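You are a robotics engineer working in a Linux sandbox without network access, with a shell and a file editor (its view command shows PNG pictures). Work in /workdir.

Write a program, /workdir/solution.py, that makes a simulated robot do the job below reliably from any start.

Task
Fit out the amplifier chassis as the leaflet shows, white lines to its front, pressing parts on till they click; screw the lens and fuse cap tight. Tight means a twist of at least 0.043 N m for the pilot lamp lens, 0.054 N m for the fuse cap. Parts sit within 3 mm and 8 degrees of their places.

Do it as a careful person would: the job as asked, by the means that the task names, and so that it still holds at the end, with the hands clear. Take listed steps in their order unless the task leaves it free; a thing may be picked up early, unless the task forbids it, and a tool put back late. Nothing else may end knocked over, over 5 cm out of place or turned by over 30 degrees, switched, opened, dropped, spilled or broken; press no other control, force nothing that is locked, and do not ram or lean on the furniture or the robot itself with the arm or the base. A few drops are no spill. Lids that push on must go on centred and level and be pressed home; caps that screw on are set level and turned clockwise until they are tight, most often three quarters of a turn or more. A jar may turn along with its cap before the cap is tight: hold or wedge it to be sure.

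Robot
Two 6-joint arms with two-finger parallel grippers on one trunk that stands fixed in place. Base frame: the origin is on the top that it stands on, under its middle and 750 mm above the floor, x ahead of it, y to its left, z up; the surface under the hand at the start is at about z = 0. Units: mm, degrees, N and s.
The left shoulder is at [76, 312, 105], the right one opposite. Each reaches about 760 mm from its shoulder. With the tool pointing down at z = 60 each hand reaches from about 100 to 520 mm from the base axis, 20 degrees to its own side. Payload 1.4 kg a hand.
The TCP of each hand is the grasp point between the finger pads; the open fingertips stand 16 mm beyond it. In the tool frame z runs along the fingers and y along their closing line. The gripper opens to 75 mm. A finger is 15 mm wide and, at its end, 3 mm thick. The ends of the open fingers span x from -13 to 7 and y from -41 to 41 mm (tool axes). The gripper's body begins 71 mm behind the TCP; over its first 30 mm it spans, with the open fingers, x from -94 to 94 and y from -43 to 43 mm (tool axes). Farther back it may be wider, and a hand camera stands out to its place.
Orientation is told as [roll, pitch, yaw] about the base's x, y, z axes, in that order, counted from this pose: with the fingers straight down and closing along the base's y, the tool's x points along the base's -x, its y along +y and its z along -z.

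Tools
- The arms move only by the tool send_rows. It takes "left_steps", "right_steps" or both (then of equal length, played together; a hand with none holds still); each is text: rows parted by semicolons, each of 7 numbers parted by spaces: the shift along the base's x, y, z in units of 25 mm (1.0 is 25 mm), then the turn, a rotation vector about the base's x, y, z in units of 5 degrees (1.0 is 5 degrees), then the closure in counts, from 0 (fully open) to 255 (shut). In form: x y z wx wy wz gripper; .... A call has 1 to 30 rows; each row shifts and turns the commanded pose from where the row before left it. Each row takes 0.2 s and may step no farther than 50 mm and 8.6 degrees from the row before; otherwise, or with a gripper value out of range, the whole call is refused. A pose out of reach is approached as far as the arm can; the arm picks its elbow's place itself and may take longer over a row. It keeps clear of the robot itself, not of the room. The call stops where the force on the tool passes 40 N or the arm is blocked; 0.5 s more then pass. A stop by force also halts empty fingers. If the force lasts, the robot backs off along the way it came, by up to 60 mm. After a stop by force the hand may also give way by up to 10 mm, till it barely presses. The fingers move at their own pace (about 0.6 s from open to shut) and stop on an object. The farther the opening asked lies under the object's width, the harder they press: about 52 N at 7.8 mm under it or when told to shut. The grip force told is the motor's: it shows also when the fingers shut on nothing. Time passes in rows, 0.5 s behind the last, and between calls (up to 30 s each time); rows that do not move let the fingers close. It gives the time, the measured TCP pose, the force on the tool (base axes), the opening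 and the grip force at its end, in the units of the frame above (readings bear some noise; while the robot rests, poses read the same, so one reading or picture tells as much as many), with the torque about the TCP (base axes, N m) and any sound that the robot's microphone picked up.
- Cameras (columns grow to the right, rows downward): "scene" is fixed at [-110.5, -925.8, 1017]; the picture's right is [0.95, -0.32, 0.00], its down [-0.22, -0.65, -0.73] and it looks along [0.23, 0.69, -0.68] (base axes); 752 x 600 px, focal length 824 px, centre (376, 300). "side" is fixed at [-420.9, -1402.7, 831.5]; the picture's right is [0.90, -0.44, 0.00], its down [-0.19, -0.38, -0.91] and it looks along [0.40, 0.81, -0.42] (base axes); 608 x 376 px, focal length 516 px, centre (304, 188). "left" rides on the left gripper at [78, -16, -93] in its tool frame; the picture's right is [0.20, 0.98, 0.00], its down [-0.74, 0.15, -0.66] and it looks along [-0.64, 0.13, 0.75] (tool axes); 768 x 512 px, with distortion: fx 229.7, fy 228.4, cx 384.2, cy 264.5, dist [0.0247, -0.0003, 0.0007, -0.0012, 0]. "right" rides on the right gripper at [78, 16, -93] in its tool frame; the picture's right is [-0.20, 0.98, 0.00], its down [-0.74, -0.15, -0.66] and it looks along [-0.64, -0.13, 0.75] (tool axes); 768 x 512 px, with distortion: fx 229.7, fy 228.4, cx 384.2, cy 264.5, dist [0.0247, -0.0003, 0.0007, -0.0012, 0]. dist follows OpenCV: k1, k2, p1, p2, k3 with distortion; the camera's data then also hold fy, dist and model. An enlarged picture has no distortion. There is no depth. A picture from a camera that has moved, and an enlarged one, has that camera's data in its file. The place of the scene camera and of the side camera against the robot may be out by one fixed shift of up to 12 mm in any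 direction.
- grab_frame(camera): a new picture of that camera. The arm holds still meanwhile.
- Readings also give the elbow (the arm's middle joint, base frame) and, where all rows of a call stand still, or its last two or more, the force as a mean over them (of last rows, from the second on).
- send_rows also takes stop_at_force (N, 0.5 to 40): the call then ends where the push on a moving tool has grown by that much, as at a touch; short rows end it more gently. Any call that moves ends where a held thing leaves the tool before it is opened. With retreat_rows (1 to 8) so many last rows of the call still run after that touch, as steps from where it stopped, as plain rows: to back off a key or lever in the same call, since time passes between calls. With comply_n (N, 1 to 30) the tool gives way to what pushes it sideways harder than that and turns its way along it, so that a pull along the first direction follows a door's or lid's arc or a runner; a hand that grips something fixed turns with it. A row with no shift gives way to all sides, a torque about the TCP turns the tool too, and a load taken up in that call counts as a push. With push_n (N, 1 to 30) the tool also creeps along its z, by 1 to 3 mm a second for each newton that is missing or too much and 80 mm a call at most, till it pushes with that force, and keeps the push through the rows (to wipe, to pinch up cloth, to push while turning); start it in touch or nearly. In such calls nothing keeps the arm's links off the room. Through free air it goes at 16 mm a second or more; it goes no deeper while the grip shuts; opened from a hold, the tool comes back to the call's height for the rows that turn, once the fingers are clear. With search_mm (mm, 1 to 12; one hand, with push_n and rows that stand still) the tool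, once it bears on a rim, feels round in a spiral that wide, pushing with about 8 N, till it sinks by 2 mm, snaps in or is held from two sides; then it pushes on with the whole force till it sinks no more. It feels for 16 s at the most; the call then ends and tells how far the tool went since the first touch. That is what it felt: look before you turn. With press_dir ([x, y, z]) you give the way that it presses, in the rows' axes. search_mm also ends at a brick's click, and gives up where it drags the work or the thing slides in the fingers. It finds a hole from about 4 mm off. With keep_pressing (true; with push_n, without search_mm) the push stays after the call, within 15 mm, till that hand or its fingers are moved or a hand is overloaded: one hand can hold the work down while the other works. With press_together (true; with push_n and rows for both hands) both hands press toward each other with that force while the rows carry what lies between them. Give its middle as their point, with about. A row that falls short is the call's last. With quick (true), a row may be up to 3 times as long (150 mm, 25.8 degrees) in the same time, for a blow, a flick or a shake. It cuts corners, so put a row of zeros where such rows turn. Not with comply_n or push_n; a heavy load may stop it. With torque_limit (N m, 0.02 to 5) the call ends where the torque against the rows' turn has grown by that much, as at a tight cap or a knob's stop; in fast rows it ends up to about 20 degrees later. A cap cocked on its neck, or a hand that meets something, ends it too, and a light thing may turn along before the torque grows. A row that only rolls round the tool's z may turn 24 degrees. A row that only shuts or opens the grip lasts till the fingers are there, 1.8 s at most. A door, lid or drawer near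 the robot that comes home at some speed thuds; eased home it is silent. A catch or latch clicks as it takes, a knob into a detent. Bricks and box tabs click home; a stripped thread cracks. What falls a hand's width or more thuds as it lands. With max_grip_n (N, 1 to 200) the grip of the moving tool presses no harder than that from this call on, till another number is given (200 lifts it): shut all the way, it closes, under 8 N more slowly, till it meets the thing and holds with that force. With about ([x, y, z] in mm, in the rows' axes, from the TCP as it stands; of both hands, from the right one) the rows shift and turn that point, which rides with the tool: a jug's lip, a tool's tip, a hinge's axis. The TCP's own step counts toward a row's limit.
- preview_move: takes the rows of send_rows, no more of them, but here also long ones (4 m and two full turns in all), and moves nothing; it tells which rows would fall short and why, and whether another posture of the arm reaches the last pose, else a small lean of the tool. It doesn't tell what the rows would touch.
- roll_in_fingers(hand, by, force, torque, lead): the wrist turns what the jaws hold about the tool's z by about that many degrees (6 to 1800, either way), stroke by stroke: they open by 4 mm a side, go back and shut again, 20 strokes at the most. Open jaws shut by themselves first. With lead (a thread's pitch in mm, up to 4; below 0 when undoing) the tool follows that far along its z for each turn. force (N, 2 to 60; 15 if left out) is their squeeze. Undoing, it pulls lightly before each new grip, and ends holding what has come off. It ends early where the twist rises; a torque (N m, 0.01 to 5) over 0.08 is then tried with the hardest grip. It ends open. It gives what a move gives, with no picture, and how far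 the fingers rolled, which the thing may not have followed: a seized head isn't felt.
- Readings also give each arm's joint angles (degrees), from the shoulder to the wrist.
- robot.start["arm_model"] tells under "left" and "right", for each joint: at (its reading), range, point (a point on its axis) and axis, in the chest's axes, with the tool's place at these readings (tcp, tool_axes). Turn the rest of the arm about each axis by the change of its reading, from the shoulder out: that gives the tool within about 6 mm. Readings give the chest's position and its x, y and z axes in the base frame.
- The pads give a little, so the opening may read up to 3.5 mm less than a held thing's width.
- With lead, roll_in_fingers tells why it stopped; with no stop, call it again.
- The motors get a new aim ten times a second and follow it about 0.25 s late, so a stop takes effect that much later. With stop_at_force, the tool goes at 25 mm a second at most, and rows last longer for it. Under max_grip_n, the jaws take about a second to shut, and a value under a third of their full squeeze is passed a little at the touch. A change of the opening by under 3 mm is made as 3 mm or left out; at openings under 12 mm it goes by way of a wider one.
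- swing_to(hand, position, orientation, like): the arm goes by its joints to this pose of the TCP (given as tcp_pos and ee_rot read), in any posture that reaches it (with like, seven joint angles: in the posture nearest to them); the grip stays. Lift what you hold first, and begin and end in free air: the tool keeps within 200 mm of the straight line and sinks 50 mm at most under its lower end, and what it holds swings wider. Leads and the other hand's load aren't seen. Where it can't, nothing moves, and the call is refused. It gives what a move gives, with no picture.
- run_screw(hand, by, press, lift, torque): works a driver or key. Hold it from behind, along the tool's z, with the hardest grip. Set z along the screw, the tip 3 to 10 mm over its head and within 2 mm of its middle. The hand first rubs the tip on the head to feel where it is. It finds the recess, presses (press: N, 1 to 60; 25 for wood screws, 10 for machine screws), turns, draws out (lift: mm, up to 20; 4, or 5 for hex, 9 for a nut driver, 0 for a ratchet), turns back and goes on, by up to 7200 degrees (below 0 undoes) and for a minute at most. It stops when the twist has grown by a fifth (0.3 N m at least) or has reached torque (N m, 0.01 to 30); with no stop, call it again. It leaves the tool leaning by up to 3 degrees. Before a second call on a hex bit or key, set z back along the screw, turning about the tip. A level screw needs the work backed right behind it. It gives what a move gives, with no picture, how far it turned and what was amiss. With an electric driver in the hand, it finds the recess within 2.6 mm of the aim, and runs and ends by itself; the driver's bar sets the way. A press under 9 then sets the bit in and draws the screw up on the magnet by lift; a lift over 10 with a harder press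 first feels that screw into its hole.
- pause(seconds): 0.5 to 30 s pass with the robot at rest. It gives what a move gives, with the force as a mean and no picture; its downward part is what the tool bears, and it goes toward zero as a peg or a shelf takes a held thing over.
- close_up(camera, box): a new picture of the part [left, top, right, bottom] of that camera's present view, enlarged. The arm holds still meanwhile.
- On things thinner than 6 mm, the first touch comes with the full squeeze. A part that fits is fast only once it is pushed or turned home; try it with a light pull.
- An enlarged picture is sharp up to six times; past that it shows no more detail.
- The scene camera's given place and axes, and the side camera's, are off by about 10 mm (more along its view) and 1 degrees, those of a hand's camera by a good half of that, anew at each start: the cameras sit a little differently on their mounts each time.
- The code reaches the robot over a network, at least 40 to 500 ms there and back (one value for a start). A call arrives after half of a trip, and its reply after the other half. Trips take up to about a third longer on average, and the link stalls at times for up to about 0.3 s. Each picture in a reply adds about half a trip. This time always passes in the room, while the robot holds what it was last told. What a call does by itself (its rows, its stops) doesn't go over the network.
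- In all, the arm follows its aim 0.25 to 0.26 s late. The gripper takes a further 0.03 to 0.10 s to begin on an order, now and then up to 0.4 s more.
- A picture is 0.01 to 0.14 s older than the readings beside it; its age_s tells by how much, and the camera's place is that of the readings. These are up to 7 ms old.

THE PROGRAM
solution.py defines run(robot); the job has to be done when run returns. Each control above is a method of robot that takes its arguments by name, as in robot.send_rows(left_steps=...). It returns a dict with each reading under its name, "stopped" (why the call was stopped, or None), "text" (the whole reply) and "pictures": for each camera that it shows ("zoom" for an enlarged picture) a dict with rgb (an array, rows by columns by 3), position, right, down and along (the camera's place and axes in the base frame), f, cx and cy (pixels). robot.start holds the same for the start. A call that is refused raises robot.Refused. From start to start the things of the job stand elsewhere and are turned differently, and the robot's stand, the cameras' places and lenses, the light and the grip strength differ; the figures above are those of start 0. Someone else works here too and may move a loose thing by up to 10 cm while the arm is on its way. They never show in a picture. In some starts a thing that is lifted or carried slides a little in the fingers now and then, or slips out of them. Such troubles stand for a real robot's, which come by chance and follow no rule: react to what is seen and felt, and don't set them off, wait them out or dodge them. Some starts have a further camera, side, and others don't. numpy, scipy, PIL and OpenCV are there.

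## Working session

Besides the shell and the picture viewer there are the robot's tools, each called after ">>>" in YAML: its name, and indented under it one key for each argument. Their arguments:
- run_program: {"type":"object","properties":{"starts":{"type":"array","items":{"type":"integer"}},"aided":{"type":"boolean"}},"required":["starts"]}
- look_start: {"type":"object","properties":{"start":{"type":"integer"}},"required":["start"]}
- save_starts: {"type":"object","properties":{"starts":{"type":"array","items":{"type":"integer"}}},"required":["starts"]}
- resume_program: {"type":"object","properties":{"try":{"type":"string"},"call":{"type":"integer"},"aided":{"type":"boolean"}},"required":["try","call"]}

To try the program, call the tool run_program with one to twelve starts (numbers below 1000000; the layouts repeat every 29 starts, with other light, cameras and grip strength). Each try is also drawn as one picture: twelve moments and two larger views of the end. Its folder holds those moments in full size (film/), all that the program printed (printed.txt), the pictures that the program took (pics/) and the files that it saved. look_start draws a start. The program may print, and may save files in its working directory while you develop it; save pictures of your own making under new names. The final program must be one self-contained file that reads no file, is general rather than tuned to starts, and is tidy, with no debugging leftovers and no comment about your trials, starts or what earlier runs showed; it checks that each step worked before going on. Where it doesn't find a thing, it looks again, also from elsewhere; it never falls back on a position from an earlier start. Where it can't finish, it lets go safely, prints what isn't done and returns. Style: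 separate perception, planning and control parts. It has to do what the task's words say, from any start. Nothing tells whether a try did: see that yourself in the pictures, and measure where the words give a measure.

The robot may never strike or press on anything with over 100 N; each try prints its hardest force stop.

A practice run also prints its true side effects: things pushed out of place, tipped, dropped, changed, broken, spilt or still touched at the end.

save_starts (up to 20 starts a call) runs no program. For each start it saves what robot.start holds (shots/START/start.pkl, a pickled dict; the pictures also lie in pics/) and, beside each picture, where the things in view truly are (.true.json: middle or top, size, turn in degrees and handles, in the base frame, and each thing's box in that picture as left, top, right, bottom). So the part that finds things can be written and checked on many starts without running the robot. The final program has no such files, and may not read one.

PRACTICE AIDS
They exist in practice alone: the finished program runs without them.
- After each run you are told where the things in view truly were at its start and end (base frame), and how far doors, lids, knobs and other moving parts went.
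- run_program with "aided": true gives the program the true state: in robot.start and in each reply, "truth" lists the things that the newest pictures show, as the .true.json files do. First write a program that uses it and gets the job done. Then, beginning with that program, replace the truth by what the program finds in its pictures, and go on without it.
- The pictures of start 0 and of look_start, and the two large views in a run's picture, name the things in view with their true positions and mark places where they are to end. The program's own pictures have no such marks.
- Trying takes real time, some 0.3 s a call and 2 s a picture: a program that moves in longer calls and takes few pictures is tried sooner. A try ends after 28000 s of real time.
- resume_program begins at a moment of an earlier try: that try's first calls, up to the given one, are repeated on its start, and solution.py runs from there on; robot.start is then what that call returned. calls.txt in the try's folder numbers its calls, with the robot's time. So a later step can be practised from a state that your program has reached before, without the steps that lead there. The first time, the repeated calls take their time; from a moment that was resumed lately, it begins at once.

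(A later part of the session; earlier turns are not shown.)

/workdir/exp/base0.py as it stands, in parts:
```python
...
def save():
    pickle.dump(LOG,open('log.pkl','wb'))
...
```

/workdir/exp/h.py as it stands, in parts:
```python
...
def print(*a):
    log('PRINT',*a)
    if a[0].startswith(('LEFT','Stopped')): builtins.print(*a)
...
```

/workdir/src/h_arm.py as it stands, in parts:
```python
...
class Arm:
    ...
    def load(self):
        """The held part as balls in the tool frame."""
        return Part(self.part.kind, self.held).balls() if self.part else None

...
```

View /workdir/v/slips.png

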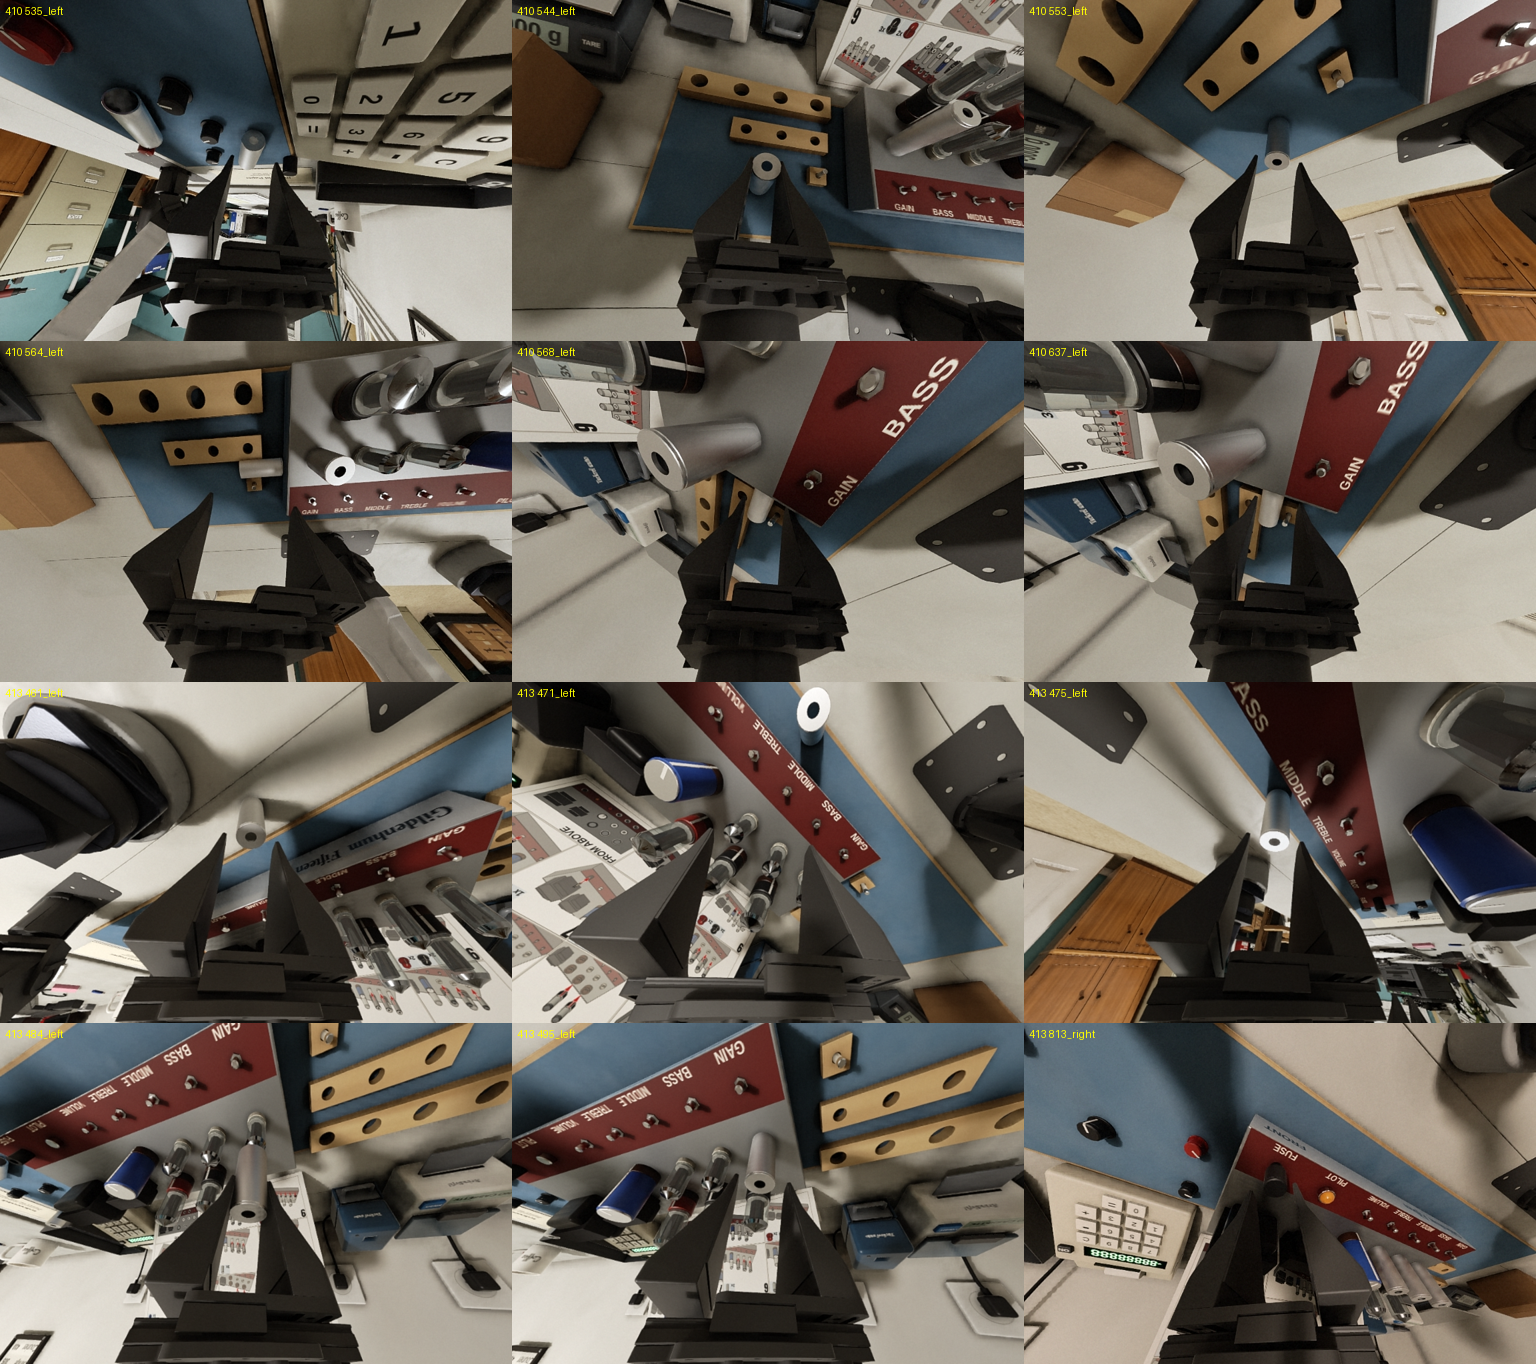

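>>> run_program:
  starts: [430,431,432,433,434,435,441,445,448,453,457,458]

```text
start 430: the program ran to its end; ended at 1545 s after 958 calls; force stops 0; side effects: none; picture: runs/039_start430/film.png
truly, at the start (base frame, mm): mains fuse middle [217.0, 347.0, 25.0], turned -90.0 degrees; power tube middle [331.0, 467.0, 51.0], turned -65.0 degrees; power tube middle [331.0, 351.0, 51.0], turned -120.0 degrees; rectifier tube middle [331.0, 525.0, 56.0], turned -75.0 degrees; filter capacitor middle [221.0, 449.0, 25.0], turned -16.0 degrees; preamp tube middle [206.0, 503.0, 19.0], turned 159.0 degrees; preamp tube middle [207.0, 377.0, 19.0], turned -45.0 degrees; preamp tube middle [262.0, 524.0, 19.0], turned -101.0 degrees; tube shield middle [329.0, -227.0, 21.0], turned 151.0 degrees; tube shield middle [339.0, -287.0, 41.0], turned -90.0 degrees; tube shield middle [214.0, -228.0, 21.0], turned -132.0 degrees; fuse cap middle [156.0, -206.0, 22.0], turned -159.0 degrees; pilot lamp lens middle [339.0, -184.0, 17.0], turned -90.0 degrees; amplifier knob middle [276.0, -147.0, 18.0], turned -70.0 degrees; amplifier knob middle [276.0, -195.0, 18.0], turned -125.0 degrees; amplifier knob middle [225.0, -277.0, 18.0], turned -100.0 degrees
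truly, at the end (base frame, mm): power tube middle [310.0, 240.0, 99.0], turned -91.0 degrees; power tube middle [310.0, 178.0, 99.0], turned -90.0 degrees; rectifier tube middle [310.0, 116.0, 104.0], turned -91.0 degrees; filter capacitor middle [254.0, 96.0, 95.0], turned -95.0 degrees; preamp tube middle [256.0, 213.0, 88.0], turned 130.0 degrees; preamp tube middle [256.0, 161.0, 88.0], turned 124.0 degrees; preamp tube middle [256.0, 265.0, 88.0], turned -176.0 degrees; tube shield middle [256.0, 161.0, 91.0], turned 165.0 degrees; tube shield middle [256.0, 265.0, 91.0], turned -61.0 degrees; tube shield middle [256.0, 213.0, 91.0], turned -88.0 degrees; fuse cap middle [200.0, -60.0, 83.0], turned 1.0 degrees; pilot lamp lens middle [200.0, 5.0, 67.0], turned 136.0 degrees; amplifier knob middle [200.0, 265.0, 71.0], turned -89.0 degrees; amplifier knob middle [200.0, 217.0, 71.0], turned -91.0 degrees; amplifier knob middle [200.0, 121.0, 71.0], turned -91.0 degrees; amplifier knob middle [200.0, 169.0, 71.0], turned -90.0 degrees
All parts are fitted.

start 431: the program ran to its end; ended at 1662 s after 984 calls; force stops 0; side effects: none; picture: runs/039_start431/film.png
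truly, at the start (base frame, mm): mains fuse middle [217.0, 347.0, 25.0], turned -90.0 degrees; power tube middle [290.0, 509.0, 24.0], turned -163.0 degrees; power tube middle [414.0, 580.0, 16.0], turned 179.0 degrees; rectifier tube middle [225.0, 532.0, 24.0], turned -30.0 degrees; filter capacitor middle [296.0, 394.0, 45.0], turned 73.0 degrees; preamp tube middle [224.0, 447.0, 19.0], turned 93.0 degrees; preamp tube middle [222.0, 405.0, 19.0], turned -26.0 degrees; preamp tube middle [270.0, 352.0, 42.0], turned -90.0 degrees; tube shield middle [339.0, -235.0, 41.0], turned -90.0 degrees; tube shield middle [331.0, -306.0, 21.0], turned -27.0 degrees; tube shield middle [284.0, -344.0, 21.0], turned 81.0 degrees; fuse cap middle [186.0, -181.0, 22.0], turned -134.0 degrees; pilot lamp lens middle [262.0, -138.0, 17.0], turned 111.0 degrees; amplifier knob middle [331.0, -132.0, 18.0], turned -114.0 degrees; amplifier knob middle [332.0, -187.0, 18.0], turned 32.0 degrees; amplifier knob middle [220.0, -294.0, 18.0], turned 4.0 degrees
truly, at the end (base frame, mm): power tube middle [310.0, 240.0, 99.0], turned -90.0 degrees; power tube middle [310.0, 178.0, 99.0], turned -90.0 degrees; rectifier tube middle [310.0, 116.0, 104.0], turned -91.0 degrees; filter capacitor middle [254.0, 96.0, 95.0], turned -97.0 degrees; preamp tube middle [256.0, 213.0, 88.0], turned -88.0 degrees; preamp tube middle [256.0, 161.0, 88.0], turned 86.0 degrees; preamp tube middle [256.0, 265.0, 88.0], turned -45.0 degrees; tube shield middle [256.0, 265.0, 91.0], turned -102.0 degrees; tube shield middle [256.0, 213.0, 91.0], turned -102.0 degrees; tube shield middle [256.0, 161.0, 91.0], turned 150.0 degrees; fuse cap middle [200.0, -60.0, 83.0], turned 28.0 degrees; pilot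 lamp lens middle [200.0, 5.0, 67.0], turned -2.0 degrees; amplifier knob middle [200.0, 73.0, 71.0], turned -90.0 degrees; amplifier knob middle [200.0, 169.0, 71.0], turned -91.0 degrees; amplifier knob middle [200.0, 121.0, 71.0], turned -89.0 degrees; amplifier knob middle [200.0, 217.0, 71.0], turned -92.0 degrees
All parts are fitted.

start 432: the program ran to its end; ended at 1739 s after 1024 calls; force stops 0; side effects: none; picture: runs/039_start432/film.png
truly, at the start (base frame, mm): mains fuse middle [217.0, 347.0, 25.0], turned -90.0 degrees; power tube middle [239.0, 482.0, 24.0], turned -56.0 degrees; power tube middle [331.0, 351.0, 51.0], turned -120.0 degrees; rectifier tube middle [388.0, 594.0, 15.0], turned 45.0 degrees; filter capacitor middle [331.0, 409.0, 46.0], turned -110.0 degrees; preamp tube middle [276.0, 534.0, 19.0], turned 175.0 degrees; preamp tube middle [300.0, 493.0, 19.0], turned 2.0 degrees; preamp tube middle [211.0, 409.0, 19.0], turned 56.0 degrees; tube shield middle [339.0, -235.0, 41.0], turned -90.0 degrees; tube shield middle [339.0, -287.0, 41.0], turned -90.0 degrees; tube shield middle [207.0, -177.0, 21.0], turned -63.0 degrees; fuse cap middle [190.0, -241.0, 22.0], turned -68.0 degrees; pilot lamp lens middle [339.0, -184.0, 17.0], turned -90.0 degrees; amplifier knob middle [276.0, -147.0, 18.0], turned -70.0 degrees; amplifier knob middle [276.0, -195.0, 18.0], turned -125.0 degrees; amplifier knob middle [276.0, -243.0, 18.0], turned -80.0 degrees
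truly, at the end (base frame, mm): power tube middle [310.0, 178.0, 99.0], turned -89.0 degrees; power tube middle [310.0, 240.0, 99.0], turned -90.0 degrees; rectifier tube middle [310.0, 116.0, 104.0], turned -89.0 degrees; filter capacitor middle [254.0, 96.0, 95.0], turned -89.0 degrees; preamp tube middle [256.0, 213.0, 88.0], turned 109.0 degrees; preamp tube middle [256.0, 161.0, 88.0], turned -177.0 degrees; preamp tube middle [256.0, 265.0, 88.0], turned -79.0 degrees; tube shield middle [256.0, 265.0, 91.0], turned -104.0 degrees; tube shield middle [256.0, 213.0, 91.0], turned -120.0 degrees; tube shield middle [256.0, 161.0, 91.0], turned 101.0 degrees; fuse cap middle [200.0, -60.0, 83.0], turned 113.0 degrees; pilot lamp lens middle [200.0, 5.0, 67.0], turned -28.0 degrees; amplifier knob middle [200.0, 265.0, 71.0], turned -89.0 degrees; amplifier knob middle [200.0, 121.0, 71.0], turned -91.0 degrees; amplifier knob middle [200.0, 217.0, 71.0], turned -90.0 degrees; amplifier knob middle [200.0, 169.0, 71.0], turned -90.0 degrees
All parts are fitted.

start 433: the program ran to its end; ended at 1695 s after 931 calls; force stops 0; side effects: none; picture: runs/039_start433/film.png
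truly, at the start (base frame, mm): mains fuse middle [217.0, 297.0, 25.0], turned -90.0 degrees; power tube middle [271.0, 448.0, 25.0], turned -93.0 degrees; power tube middle [331.0, 301.0, 51.0], turned -120.0 degrees; rectifier tube middle [401.0, 428.0, 15.0], turned 79.0 degrees; filter capacitor middle [200.0, 435.0, 25.0], turned 126.0 degrees; preamp tube middle [211.0, 353.0, 19.0], turned -103.0 degrees; preamp tube middle [270.0, 352.0, 42.0], turned -90.0 degrees; preamp tube middle [270.0, 302.0, 42.0], turned -90.0 degrees; tube shield middle [339.0, -285.0, 41.0], turned -90.0 degrees; tube shield middle [230.0, -308.0, 21.0], turned 124.0 degrees; tube shield middle [191.0, -385.0, 21.0], turned 71.0 degrees; fuse cap middle [186.0, -247.0, 22.0], turned -55.0 degrees; pilot lamp lens middle [339.0, -234.0, 17.0], turned -90.0 degrees; amplifier knob middle [295.0, -177.0, 18.0], turned 104.0 degrees; amplifier knob middle [246.0, -250.0, 18.0], turned 4.0 degrees; amplifier knob middle [276.0, -293.0, 18.0], turned -80.0 degrees
truly, at the end (base frame, mm): power tube middle [310.0, 128.0, 99.0], turned -90.0 degrees; power tube middle [310.0, 190.0, 99.0], turned -90.0 degrees; rectifier tube middle [310.0, 66.0, 104.0], turned -89.0 degrees; filter capacitor middle [254.0, 46.0, 95.0], turned -89.0 degrees; preamp tube middle [256.0, 215.0, 88.0], turned -45.0 degrees; preamp tube middle [256.0, 163.0, 88.0], turned 165.0 degrees; tube shield middle [256.0, 215.0, 91.0], turned -120.0 degrees; tube shield middle [256.0, 111.0, 91.0], turned 120.0 degrees; tube shield middle [256.0, 163.0, 91.0], turned -177.0 degrees; fuse cap middle [200.0, -110.0, 83.0], turned 121.0 degrees; pilot lamp lens middle [200.0, -45.0, 67.0], turned 157.0 degrees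; amplifier knob middle [200.0, 215.0, 71.0], turned -91.0 degrees; amplifier knob middle [200.0, 167.0, 71.0], turned -91.0 degrees; amplifier knob middle [200.0, 119.0, 71.0], turned -89.0 degrees; amplifier knob middle [200.0, 71.0, 71.0], turned -90.0 degrees; amplifier knob middle [200.0, 23.0, 71.0], turned -91.0 degrees
All parts are fitted.

start 434: the program ran to its end; ended at 1563 s after 920 calls; force stops 0; side effects: none; picture: runs/039_start434/film.png
truly, at the start (base frame, mm): mains fuse middle [217.0, 397.0, 25.0], turned -90.0 degrees; power tube middle [330.0, 574.0, 51.0], turned 158.0 degrees; power tube middle [331.0, 401.0, 51.0], turned -120.0 degrees; rectifier tube middle [218.0, 506.0, 25.0], turned 171.0 degrees; filter capacitor middle [331.0, 459.0, 46.0], turned -110.0 degrees; preamp tube middle [210.0, 431.0, 19.0], turned -77.0 degrees; preamp tube middle [273.0, 557.0, 19.0], turned 141.0 degrees; preamp tube middle [270.0, 402.0, 42.0], turned -90.0 degrees; tube shield middle [339.0, -185.0, 41.0], turned -90.0 degrees; tube shield middle [339.0, -237.0, 41.0], turned -90.0 degrees; tube shield middle [290.0, -346.0, 15.0], turned 111.0 degrees; fuse cap middle [189.0, -157.0, 22.0], turned -48.0 degrees; pilot lamp lens middle [339.0, -134.0, 17.0], turned -90.0 degrees; amplifier knob middle [320.0, -90.0, 18.0], turned 55.0 degrees; amplifier knob middle [276.0, -145.0, 18.0], turned -125.0 degrees; amplifier knob middle [300.0, -190.0, 18.0], turned -91.0 degrees
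truly, at the end (base frame, mm): power tube middle [310.0, 228.0, 99.0], turned -90.0 degrees; power tube middle [310.0, 290.0, 99.0], turned -90.0 degrees; rectifier tube middle [310.0, 166.0, 104.0], turned -89.0 degrees; filter capacitor middle [254.0, 146.0, 95.0], turned -89.0 degrees; preamp tube middle [256.0, 211.0, 88.0], turned 71.0 degrees; preamp tube middle [256.0, 263.0, 88.0], turned -124.0 degrees; preamp tube middle [256.0, 315.0, 88.0], turned -45.0 degrees; tube shield middle [256.0, 315.0, 91.0], turned -45.0 degrees; tube shield middle [256.0, 263.0, 91.0], turned -45.0 degrees; tube shield middle [256.0, 211.0, 91.0], turned 151.0 degrees; fuse cap middle [200.0, -10.0, 83.0], turned 138.0 degrees; pilot lamp lens middle [200.0, 55.0, 67.0], turned -57.0 degrees; amplifier knob middle [200.0, 315.0, 71.0], turned -89.0 degrees; amplifier knob middle [200.0, 267.0, 71.0], turned -90.0 degrees; amplifier knob middle [200.0, 219.0, 71.0], turned -90.0 degrees; amplifier knob middle [200.0, 171.0, 71.0], turned -91.0 degrees
All parts are fitted.

start 435: the program ran to its end; ended at 1823 s after 1120 calls; force stops 0; side effects: none; picture: runs/039_start435/film.png
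truly, at the start (base frame, mm): mains fuse middle [217.0, 347.0, 25.0], turned -90.0 degrees; power tube middle [416.0, 348.0, 16.0], turned -5.0 degrees; power tube middle [417.0, 586.0, 16.0], turned -165.0 degrees; rectifier tube middle [275.0, 530.0, 25.0], turned 125.0 degrees; filter capacitor middle [216.0, 414.0, 25.0], turned 41.0 degrees; preamp tube middle [270.0, 452.0, 42.0], turned -90.0 degrees; preamp tube middle [206.0, 528.0, 19.0], turned -173.0 degrees; preamp tube middle [216.0, 473.0, 19.0], turned -31.0 degrees; tube shield middle [227.0, -267.0, 21.0], turned -52.0 degrees; tube shield middle [339.0, -287.0, 41.0], turned -90.0 degrees; tube shield middle [339.0, -339.0, 41.0], turned -90.0 degrees; fuse cap middle [166.0, -270.0, 22.0], turned 172.0 degrees; pilot lamp lens middle [232.0, -184.0, 17.0], turned 0.0 degrees; amplifier knob middle [327.0, -145.0, 18.0], turned -45.0 degrees; amplifier knob middle [329.0, -224.0, 18.0], turned -97.0 degrees; amplifier knob middle [276.0, -243.0, 18.0], turned -80.0 degrees
truly, at the end (base frame, mm): power tube middle [310.0, 240.0, 99.0], turned -91.0 degrees; power tube middle [310.0, 178.0, 99.0], turned -91.0 degrees; rectifier tube middle [310.0, 116.0, 104.0], turned -92.0 degrees; filter capacitor middle [254.0, 96.0, 95.0], turned -90.0 degrees; preamp tube middle [256.0, 265.0, 88.0], turned -45.0 degrees; preamp tube middle [256.0, 161.0, 88.0], turned 43.0 degrees; preamp tube middle [256.0, 213.0, 88.0], turned 102.0 degrees; tube shield middle [256.0, 161.0, 91.0], turned 119.0 degrees; tube shield middle [256.0, 265.0, 91.0], turned -120.0 degrees; tube shield middle [256.0, 213.0, 91.0], turned 90.0 degrees; fuse cap middle [200.0, -60.0, 83.0], turned -10.0 degrees; pilot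 lamp lens middle [200.0, 5.0, 67.0], turned 180.0 degrees; amplifier knob middle [200.0, 265.0, 71.0], turned -90.0 degrees; amplifier knob middle [200.0, 169.0, 71.0], turned -90.0 degrees; amplifier knob middle [200.0, 217.0, 71.0], turned -90.0 degrees; amplifier knob middle [200.0, 121.0, 71.0], turned -89.0 degrees
All parts are fitted.

start 441: the program ran to its end; ended at 1642 s after 875 calls; force stops 0; side effects: none; picture: runs/039_start441/film.png
truly, at the start (base frame, mm): mains fuse middle [217.0, 447.0, 25.0], turned -90.0 degrees; power tube middle [413.0, 653.0, 15.0], turned 18.0 degrees; power tube middle [331.0, 451.0, 51.0], turned -120.0 degrees; rectifier tube middle [252.0, 623.0, 25.0], turned -41.0 degrees; filter capacitor middle [225.0, 537.0, 25.0], turned -17.0 degrees; preamp tube middle [270.0, 552.0, 42.0], turned -90.0 degrees; preamp tube middle [270.0, 502.0, 42.0], turned -90.0 degrees; preamp tube middle [270.0, 452.0, 42.0], turned -90.0 degrees; tube shield middle [290.0, -192.0, 21.0], turned 89.0 degrees; tube shield middle [339.0, -187.0, 41.0], turned -90.0 degrees; tube shield middle [284.0, -241.0, 21.0], turned -12.0 degrees; fuse cap middle [136.0, 14.0, 22.0], turned -135.0 degrees; pilot lamp lens middle [312.0, -25.0, 17.0], turned -46.0 degrees; amplifier knob middle [256.0, -29.0, 18.0], turned 167.0 degrees; amplifier knob middle [279.0, -75.0, 18.0], turned -71.0 degrees; amplifier knob middle [286.0, -144.0, 18.0], turned -42.0 degrees
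truly, at the end (base frame, mm): power tube middle [310.0, 278.0, 99.0], turned -90.0 degrees; power tube middle [310.0, 340.0, 99.0], turned -90.0 degrees; rectifier tube middle [310.0, 216.0, 104.0], turned -89.0 degrees; filter capacitor middle [254.0, 196.0, 95.0], turned -89.0 degrees; preamp tube middle [256.0, 365.0, 88.0], turned -45.0 degrees; preamp tube middle [256.0, 313.0, 88.0], turned 0.0 degrees; preamp tube middle [256.0, 261.0, 88.0], turned 0.0 degrees; tube shield middle [256.0, 261.0, 91.0], turned -47.0 degrees; tube shield middle [256.0, 365.0, 91.0], turned 1.0 degrees; tube shield middle [256.0, 313.0, 91.0], turned -165.0 degrees; fuse cap middle [200.0, 40.0, 83.0], turned -102.0 degrees; pilot lamp lens middle [200.0, 105.0, 67.0], turned 88.0 degrees; amplifier knob middle [200.0, 173.0, 71.0], turned -90.0 degrees; amplifier knob middle [200.0, 269.0, 71.0], turned -90.0 degrees; amplifier knob middle [200.0, 317.0, 71.0], turned -90.0 degrees; amplifier knob middle [200.0, 221.0, 71.0], turned -91.0 degrees
black knob: the black knob has left the fingers
All parts are fitted.

start 445: the program ran to its end; ended at 1720 s after 1019 calls; force stops 0; side effects: none; picture: runs/039_start445/film.png
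truly, at the start (base frame, mm): mains fuse middle [217.0, 347.0, 25.0], turned -90.0 degrees; power tube middle [284.0, 613.0, 16.0], turned -121.0 degrees; power tube middle [380.0, 480.0, 16.0], turned 13.0 degrees; rectifier tube middle [202.0, 455.0, 24.0], turned 63.0 degrees; filter capacitor middle [229.0, 399.0, 25.0], turned -32.0 degrees; preamp tube middle [287.0, 507.0, 19.0], turned 178.0 degrees; preamp tube middle [236.0, 512.0, 19.0], turned -70.0 degrees; preamp tube middle [270.0, 352.0, 42.0], turned -90.0 degrees; tube shield middle [232.0, -259.0, 21.0], turned -171.0 degrees; tube shield middle [339.0, -287.0, 41.0], turned -90.0 degrees; tube shield middle [339.0, -339.0, 41.0], turned -90.0 degrees; fuse cap middle [135.0, -11.0, 22.0], turned -58.0 degrees; pilot lamp lens middle [339.0, -184.0, 17.0], turned -90.0 degrees; amplifier knob middle [307.0, -139.0, 18.0], turned 155.0 degrees; amplifier knob middle [275.0, -219.0, 18.0], turned 175.0 degrees; amplifier knob middle [320.0, -241.0, 18.0], turned 159.0 degrees
truly, at the end (base frame, mm): power tube middle [310.0, 240.0, 99.0], turned -91.0 degrees; power tube middle [310.0, 178.0, 99.0], turned -90.0 degrees; rectifier tube middle [310.0, 116.0, 104.0], turned -92.0 degrees; filter capacitor middle [254.0, 96.0, 95.0], turned -88.0 degrees; preamp tube middle [256.0, 161.0, 88.0], turned 57.0 degrees; preamp tube middle [256.0, 213.0, 88.0], turned 109.0 degrees; preamp tube middle [256.0, 265.0, 88.0], turned -45.0 degrees; tube shield middle [256.0, 161.0, 91.0], turned 150.0 degrees; tube shield middle [256.0, 265.0, 91.0], turned -90.0 degrees; tube shield middle [256.0, 213.0, 91.0], turned -89.0 degrees; fuse cap middle [200.0, -60.0, 83.0], turned 14.0 degrees; pilot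 lamp lens middle [200.0, 5.0, 67.0], turned -61.0 degrees; amplifier knob middle [200.0, 73.0, 71.0], turned -95.0 degrees; amplifier knob middle [200.0, 121.0, 71.0], turned -90.0 degrees; amplifier knob middle [200.0, 169.0, 71.0], turned -92.0 degrees; amplifier knob middle [200.0, 217.0, 71.0], turned -90.0 degrees
All parts are fitted.

start 448: the program ran to its end; ended at 1753 s after 1073 calls; force stops 0; side effects: none; picture: runs/039_start448/film.png
truly, at the start (base frame, mm): power tube middle [207.0, 532.0, 25.0], turned 146.0 degrees; power tube middle [231.0, 722.0, 16.0], turned -93.0 degrees; rectifier tube middle [273.0, 623.0, 25.0], turned 57.0 degrees; filter capacitor middle [216.0, 582.0, 25.0], turned -131.0 degrees; preamp tube middle [215.0, 487.0, 19.0], turned -79.0 degrees; preamp tube middle [270.0, 502.0, 42.0], turned -90.0 degrees; tube shield middle [339.0, -135.0, 41.0], turned -90.0 degrees; tube shield middle [339.0, -187.0, 41.0], turned -90.0 degrees; tube shield middle [339.0, -239.0, 41.0], turned -90.0 degrees; fuse cap middle [193.0, -223.0, 22.0], turned 5.0 degrees; pilot lamp lens middle [339.0, -84.0, 17.0], turned -90.0 degrees; amplifier knob middle [276.0, -47.0, 18.0], turned -70.0 degrees; amplifier knob middle [276.0, -95.0, 18.0], turned -125.0 degrees; amplifier knob middle [276.0, -143.0, 18.0], turned -80.0 degrees; amplifier knob middle [257.0, -195.0, 18.0], turned 112.0 degrees; amplifier knob middle [196.0, -284.0, 10.0], turned 162.0 degrees
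truly, at the end (base frame, mm): power tube middle [310.0, 340.0, 99.0], turned -91.0 degrees; power tube middle [310.0, 278.0, 99.0], turned -91.0 degrees; rectifier tube middle [310.0, 216.0, 104.0], turned -90.0 degrees; filter capacitor middle [254.0, 196.0, 95.0], turned -88.0 degrees; preamp tube middle [256.0, 365.0, 88.0], turned -45.0 degrees; tube shield middle [256.0, 365.0, 91.0], turned 150.0 degrees; tube shield middle [256.0, 313.0, 91.0], turned -1.0 degrees; tube shield middle [256.0, 261.0, 91.0], turned 1.0 degrees; fuse cap middle [200.0, 40.0, 83.0], turned -167.0 degrees; pilot lamp lens middle [200.0, 105.0, 67.0], turned 2.0 degrees; amplifier knob middle [200.0, 365.0, 71.0], turned -88.0 degrees; amplifier knob middle [200.0, 317.0, 71.0], turned -90.0 degrees; amplifier knob middle [200.0, 269.0, 71.0], turned -89.0 degrees; amplifier knob middle [200.0, 221.0, 71.0], turned -92.0 degrees; amplifier knob middle [200.0, 173.0, 71.0], turned -93.0 degrees; letter middle [268.0, -350.0, 2.0], turned -178.0 degrees
All parts are fitted.

start 453: the program ran to its end; ended at 2387 s after 1323 calls; force stops 0; side effects: none; picture: runs/039_start453/film.png
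truly, at the start (base frame, mm): mains fuse middle [217.0, 397.0, 25.0], turned -90.0 degrees; power tube middle [331.0, 517.0, 51.0], turned -65.0 degrees; power tube middle [254.0, 574.0, 25.0], turned 3.0 degrees; rectifier tube middle [331.0, 575.0, 56.0], turned -75.0 degrees; filter capacitor middle [331.0, 459.0, 46.0], turned -110.0 degrees; preamp tube middle [207.0, 435.0, 19.0], turned -42.0 degrees; preamp tube middle [220.0, 516.0, 19.0], turned 17.0 degrees; preamp tube middle [309.0, 397.0, 37.0], turned 137.0 degrees; tube shield middle [339.0, -185.0, 41.0], turned -90.0 degrees; tube shield middle [339.0, -237.0, 41.0], turned -90.0 degrees; tube shield middle [366.0, -307.0, 18.0], turned 111.0 degrees; fuse cap middle [188.0, -131.0, 22.0], turned -105.0 degrees; pilot lamp lens middle [263.0, -88.0, 17.0], turned -40.0 degrees; amplifier knob middle [323.0, -88.0, 18.0], turned -13.0 degrees; amplifier knob middle [228.0, -155.0, 18.0], turned -13.0 degrees; amplifier knob middle [223.0, -229.0, 18.0], turned -94.0 degrees
truly, at the end (base frame, mm): mains fuse middle [217.0, 397.0, 25.0], turned -90.0 degrees; power tube middle [310.0, 290.0, 99.0], turned -89.0 degrees; power tube middle [310.0, 228.0, 99.0], turned -92.0 degrees; rectifier tube middle [310.0, 166.0, 104.0], turned -90.0 degrees; filter capacitor middle [254.0, 146.0, 95.0], turned -88.0 degrees; preamp tube middle [256.0, 263.0, 88.0], turned -38.0 degrees; preamp tube middle [89.0, 855.0, 10.0], turned -68.0 degrees; preamp tube middle [256.0, 315.0, 88.0], turned -169.0 degrees; tube shield middle [339.0, -185.0, 41.0], turned -90.0 degrees; tube shield middle [339.0, -237.0, 41.0], turned -90.0 degrees; tube shield middle [369.0, -309.0, 13.0], turned -27.0 degrees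; fuse cap middle [188.0, -131.0, 22.0], turned -105.0 degrees; pilot lamp lens middle [263.0, -88.0, 17.0], turned -40.0 degrees; amplifier knob middle [323.0, -88.0, 18.0], turned -13.0 degrees; amplifier knob middle [228.0, -155.0, 18.0], turned -13.0 degrees; amplifier knob middle [223.0, -229.0, 18.0], turned -94.0 degrees
preamp tube: the fingers did not close on the preamp tube
preamp tube: the fingers did not close on the preamp tube
preamp tube: the fingers did not close on the preamp tube
preamp tube: the fingers did not close on the preamp tube
preamp tube: the fingers did not close on the preamp tube
preamp tube: the fingers did not close on the preamp tube
preamp tube: the fingers did not close on the preamp tube
preamp tube: the fingers did not close on the preamp tube
preamp tube: the fingers did not close on the preamp tube
preamp tube: the fingers did not close on the preamp tube
Stopped: the preamp tube could not be fitted.
Not done: preamp tube on the preamp socket 3; shield on the preamp tube 1; shield on the preamp tube 2; shield on the preamp tube 3; fuse on the fuse holder; pilot lamp lens on the pilot lamp; fuse cap on the fuse holder; red knob on the shaft 1; black knob on the shaft 2; black knob on the shaft 3; black knob on the shaft 4; red knob on the shaft 5

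start 457: the program ran to its end; ended at 1531 s after 916 calls; force stops 0; side effects: none; picture: runs/039_start457/film.png
truly, at the start (base frame, mm): mains fuse middle [216.0, 446.0, 25.0], turned -98.0 degrees; power tube middle [379.0, 601.0, 15.0], turned 8.0 degrees; power tube middle [331.0, 451.0, 51.0], turned -120.0 degrees; rectifier tube middle [212.0, 524.0, 25.0], turned 58.0 degrees; filter capacitor middle [331.0, 509.0, 46.0], turned -110.0 degrees; preamp tube middle [253.0, 637.0, 19.0], turned -57.0 degrees; preamp tube middle [231.0, 588.0, 19.0], turned 92.0 degrees; preamp tube middle [231.0, 473.0, 23.0], turned 81.0 degrees; tube shield middle [226.0, -203.0, 21.0], turned 149.0 degrees; tube shield middle [339.0, -187.0, 41.0], turned -90.0 degrees; tube shield middle [193.0, -251.0, 21.0], turned -162.0 degrees; fuse cap middle [157.0, -50.0, 22.0], turned -7.0 degrees; pilot lamp lens middle [234.0, -82.0, 17.0], turned 122.0 degrees; amplifier knob middle [330.0, -79.0, 18.0], turned 131.0 degrees; amplifier knob middle [277.0, -118.0, 18.0], turned 64.0 degrees; amplifier knob middle [223.0, -139.0, 18.0], turned 48.0 degrees
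truly, at the end (base frame, mm): power tube middle [310.0, 278.0, 99.0], turned -90.0 degrees; power tube middle [310.0, 340.0, 99.0], turned -90.0 degrees; rectifier tube middle [310.0, 216.0, 104.0], turned -92.0 degrees; filter capacitor middle [254.0, 196.0, 95.0], turned -92.0 degrees; preamp tube middle [256.0, 261.0, 88.0], turned -12.0 degrees; preamp tube middle [256.0, 365.0, 88.0], turned -34.0 degrees; tube shield middle [256.0, 313.0, 91.0], turned -30.0 degrees; tube shield middle [256.0, 365.0, 91.0], turned 149.0 degrees; tube shield middle [256.0, 261.0, 91.0], turned 132.0 degrees; fuse cap middle [200.0, 40.0, 83.0], turned -71.0 degrees; pilot lamp lens middle [200.0, 105.0, 67.0], turned 50.0 degrees; amplifier knob middle [200.0, 365.0, 71.0], turned -88.0 degrees; amplifier knob middle [200.0, 317.0, 71.0], turned -89.0 degrees; amplifier knob middle [200.0, 221.0, 71.0], turned -94.0 degrees; amplifier knob middle [200.0, 269.0, 71.0], turned -90.0 degrees; amplifier knob middle [200.0, 173.0, 71.0], turned -93.0 degrees
All parts are fitted.

start 458: the program ran to its end; ended at 778 s after 315 calls; force stops 0; side effects: none; picture: runs/039_start458/film.png
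truly, at the start (base frame, mm): mains fuse middle [217.0, 397.0, 25.0], turned -90.0 degrees; power tube middle [424.0, 591.0, 15.0], turned -155.0 degrees; power tube middle [219.0, 499.0, 25.0], turned -134.0 degrees; rectifier tube middle [291.0, 575.0, 25.0], turned 84.0 degrees; filter capacitor middle [331.0, 459.0, 46.0], turned -110.0 degrees; preamp tube middle [212.0, 449.0, 19.0], turned -85.0 degrees; preamp tube middle [229.0, 554.0, 19.0], turned -107.0 degrees; preamp tube middle [326.0, 403.0, 37.0], turned -34.0 degrees; tube shield middle [224.0, -245.0, 21.0], turned 163.0 degrees; tube shield middle [339.0, -237.0, 41.0], turned -90.0 degrees; tube shield middle [345.0, -308.0, 21.0], turned 124.0 degrees; fuse cap middle [192.0, -194.0, 22.0], turned -119.0 degrees; pilot lamp lens middle [339.0, -134.0, 17.0], turned -90.0 degrees; amplifier knob middle [305.0, -80.0, 18.0], turned -77.0 degrees; amplifier knob middle [276.0, -145.0, 18.0], turned -125.0 degrees; amplifier knob middle [325.0, -183.0, 18.0], turned -42.0 degrees
truly, at the end (base frame, mm): power tube middle [424.0, 597.0, 15.0], turned -165.0 degrees; power tube middle [310.0, 290.0, 99.0], turned -89.0 degrees; rectifier tube middle [288.0, 575.0, 25.0], turned 161.0 degrees; filter capacitor middle [330.0, 459.0, 46.0], turned -109.0 degrees; preamp tube middle [212.0, 444.0, 19.0], turned -89.0 degrees; preamp tube middle [184.0, 567.0, 19.0], turned 83.0 degrees; preamp tube middle [326.0, 403.0, 37.0], turned -35.0 degrees; tube shield middle [224.0, -245.0, 21.0], turned 164.0 degrees; tube shield middle [339.0, -237.0, 41.0], turned -90.0 degrees; tube shield middle [345.0, -308.0, 21.0], turned 124.0 degrees; fuse cap middle [192.0, -194.0, 22.0], turned -119.0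 degrees; pilot lamp lens middle [339.0, -134.0, 17.0], turned -90.0 degrees; amplifier knob middle [305.0, -80.0, 18.0], turned -77.0 degrees; amplifier knob middle [276.0, -145.0, 18.0], turned -125.0 degrees; amplifier knob middle [325.0, -183.0, 18.0], turned -42.0 degrees; amplifier knob middle [276.0, -241.0, 18.0], turned -50.0 degrees
power tube: the power tube has left the fingers
power tube: no way is found to take a power tube
power tube: no way is found to take a power tube
power tube: no way is found to take a power tube
power tube: no way is found to take a power tube
power tube: no way is found to take a power tube
Stopped: no way is found to take a power tube.
Not done: power tube on the second power socket; rectifier on the rectifier socket; capacitor on the capacitor socket; preamp tube on the preamp socket 1; preamp tube on the preamp socket 2; preamp tube on the preamp socket 3; shield on the preamp tube 1; shield on the preamp tube 2; shield on the preamp tube 3; fuse on the fuse holder; pilot lamp lens on the pilot lamp; fuse cap on the fuse holder; red knob on the shaft 1; black knob on the shaft 2; black knob on the shaft 3; black knob on the shaft 4; red knob on the shaft 5
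```

```bash
cd /workdir; cmp solution.py bak/solution_v15.py && echo same; wc -l src/*.py; cat b.sh; ls exp; df -h . | tail -1
```

```text
same
   227 src/a1_geometry.py
   153 src/a2_bench.py
   145 src/a3_parts.py
    68 src/b_view.py
   387 src/c_register.py
   201 src/d_scan.py
   324 src/e_find.py
   191 src/f_paths.py
   436 src/g_moves.py
   234 src/h_arm.py
   250 src/i_cell.py
   428 src/j_job.py
  3044 total
#!/bin/sh
# ./b.sh NAME: src + logging harness + exp/NAME.py ; ./b.sh alone: the deliverable
if [ -z "$1" ]; then cat src/*.py > solution.py; else cat src/*.py exp/h.py exp/$1.py > solution.py; fi; python -c "import ast;ast.parse(open('solution.py').read())"
base0.py
base1.py
base2.py
e1.py
e10.py
e11.py
e12.py
e13.py
e14.py
e2.py
e3.py
e4.py
e5.py
e6.py
e7.py
e8.py
e9.py
h.py
prim.py
x1.py
x2.py
x3.py
x4.py
x5.py
/dev/vda        252G   18G   64G  22% /
```

View /workdir/runs/039_start453/film.png

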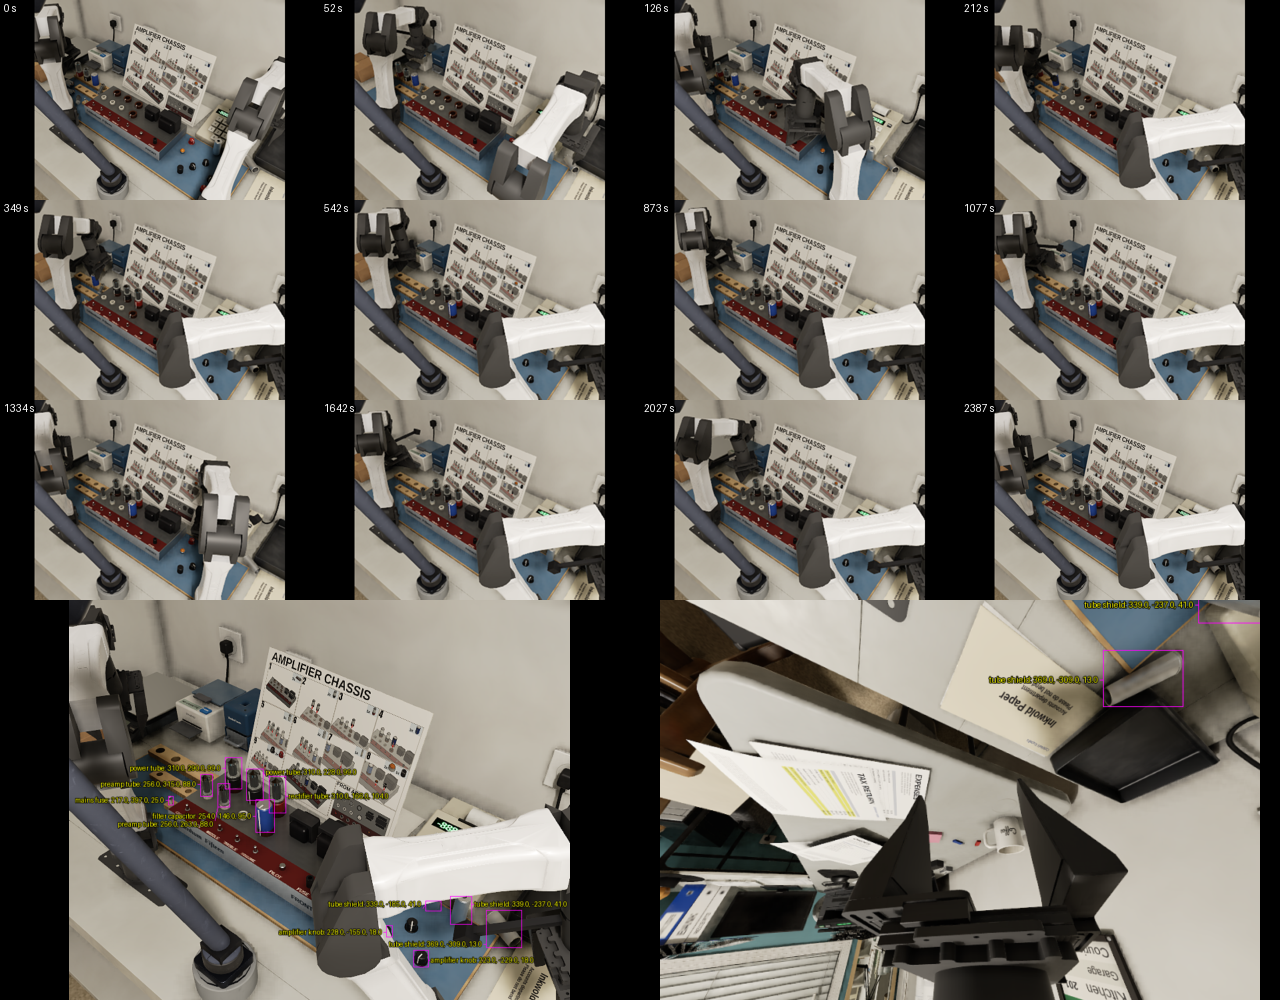

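```bash
cd /workdir; cat > dev/pl.py <<'EOF'
"""pl.py RUN START [from to]: list hand pictures with times; pl.py RUN START m name...: montage"""
import sys,glob,os,json
from PIL import Image, ImageDraw
run,s=sys.argv[1:3]
d=f'runs/{run}_start{s}/'
fs=sorted([f for f in glob.glob(d+'pics/*.json') if 'zoom' not in f and 'true' not in f and not os.path.basename(f).startswith('000')],key=lambda f:int(os.path.basename(f).split('_')[0]))
calls=[l.split() for l in open(d+'calls.txt') if 'grab_frame' in l]
info={int(os.path.basename(f).split('_')[0]):(f,c) for f,c in zip(fs,calls)}
if len(sys.argv)>3 and sys.argv[3] in 'mz':
    ids=[int(a) for a in sys.argv[4:]]
    n=3 if len(ids)>4 else 2; w=1536//n; h=w*2//3
    M=Image.new('RGB',(w*n,h*((len(ids)+n-1)//n)))
    for i,k in enumerate(ids):
        f,c=info[k]
        p=f[:-5]+'.png' if sys.argv[3]=='m' else d+f'pics/{k+1:03d}_zoom.png'
        im=Image.open(p).convert('RGB'); im.thumbnail((w,h)) if im.size[0]>=w else None
        if im.size[0]<w and im.size[1]<h:
            r=min(w/im.size[0],h/im.size[1]); im=im.resize((int(im.size[0]*r),int(im.size[1]*r)),Image.LANCZOS)
        ImageDraw.Draw(im).text((5,5),f'{s} {k} t={c[1]} '+str([int(v) for v in json.load(open(f))['position']]),fill=(255,255,0))
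        M.paste(im,((i%n)*w,(i//n)*h))
    M.save('v/pl.png')
else:
    a,b=(float(sys.argv[3]),float(sys.argv[4])) if len(sys.argv)>4 else (0,1e9)
    print(len(fs),len(calls))
    print(' '.join(f"{k}{os.path.basename(f).split('_')[1][0].upper()}@{float(c[1]):.0f}("+','.join(str(int(v)) for v in json.load(open(f))['position'])+')' for k,(f,c) in info.items() if a<=float(c[1])<=b))
EOF
python3 dev/pl.py 039 453 0 900
```

```text
361 361
5L@8(142,273,272) 8L@15(266,264,274) 11L@19(244,417,239) 17L@29(276,276,268) 21L@33(261,322,280) 24L@37(236,438,258) 29L@41(235,555,253) 34L@46(277,608,245) 37L@50(336,576,251) 41L@53(360,582,239) 44L@57(363,448,243) 48L@60(325,436,251) 52L@65(164,507,231) 55L@69(238,543,154) 61R@99(121,-69,302) 64R@105(243,-11,279) 68R@112(219,-33,258) 72R@120(227,-35,255) 75R@125(122,57,251) 80R@129(177,-65,249) 85R@134(201,-157,249) 89R@140(195,-277,247) 93R@144(305,-299,246) 96R@148(303,-216,246) 100R@154(304,-121,250) 105L@170(233,480,192) 115L@186(219,306,217) 129L@203(212,301,239) 133L@212(283,411,90) 142L@228(143,584,195) 152L@245(283,564,180) 162L@266(258,308,216) 177L@292(255,316,239) 181L@299(229,553,202) 189L@314(219,182,211) 203L@338(205,181,244) 206L@345(232,451,184) 216L@366(168,114,210) 234L@390(160,111,222) 237L@397(244,381,188) 248L@413(37,497,83) 257L@429(79,502,190) 267L@444(211,247,206) 278L@459(216,252,234) 281L@467(278,362,91) 284L@471(278,370,89) 293L@487(183,523,184) 303L@507(152,464,186) 306L@512(226,517,253) 310L@516(215,481,258) 313L@520(217,584,254) 316L@525(315,476,250) 319L@530(246,462,197) 322L@534(343,539,201) 325L@538(318,585,245) 329L@542(247,574,198) 332L@551(342,640,196) 335L@556(102,469,247) 338L@561(109,571,244) 341L@567(205,360,253) 345L@574(170,360,165) 353L@588(265,430,133) 362L@604(188,483,185) 371L@620(90,467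,49) 382L@639(297,470,174) 391L@660(255,345,212) 403L@676(256,343,235) 406L@682(226,517,253) 409L@686(218,477,254) 412L@690(216,583,251) 415L@695(316,479,252) 418L@700(247,460,200) 421L@704(343,539,199) 425L@708(318,584,249) 428L@712(348,520,222) 431L@721(404,466,176) 434L@725(341,505,244) 437L@729(340,552,219) 440L@737(263,590,185) 443L@741(353,569,247) 447L@746(346,520,226) 450L@753(368,435,179) 453L@757(341,507,242) 456L@761(341,555,220) 459L@765(341,507,243) 462L@770(242,458,199) 465L@774(334,373,197) 468L@778(310,464,250) 471L@783(242,452,199) 475L@788(341,529,197) 478L@792(312,575,245) 481L@796(336,508,220) 484L@800(373,435,178) 487L@804(341,503,244) 490L@809(241,457,198) 493L@814(345,531,198) 496L@818(311,468,247) 499L@823(239,452,198) 502L@828(343,527,200) 506L@832(313,575,244) 509L@836(335,511,219) 512L@840(405,460,175) 522L@861(291,575,187) 525L@865(348,517,248) 528L@873(340,455,221) 532L@877(338,506,246) 535L@881(311,466,251) 538L@886(338,497,216) 541L@890(366,430,180) 544L@894(340,501,241) 547L@899(244,508,201)
```

```bash
cd /workdir; python3 dev/pl.py 039 453 m 267 278 281 284 293 303 306 310 313 329 335 338
```

```text
(no output)
```

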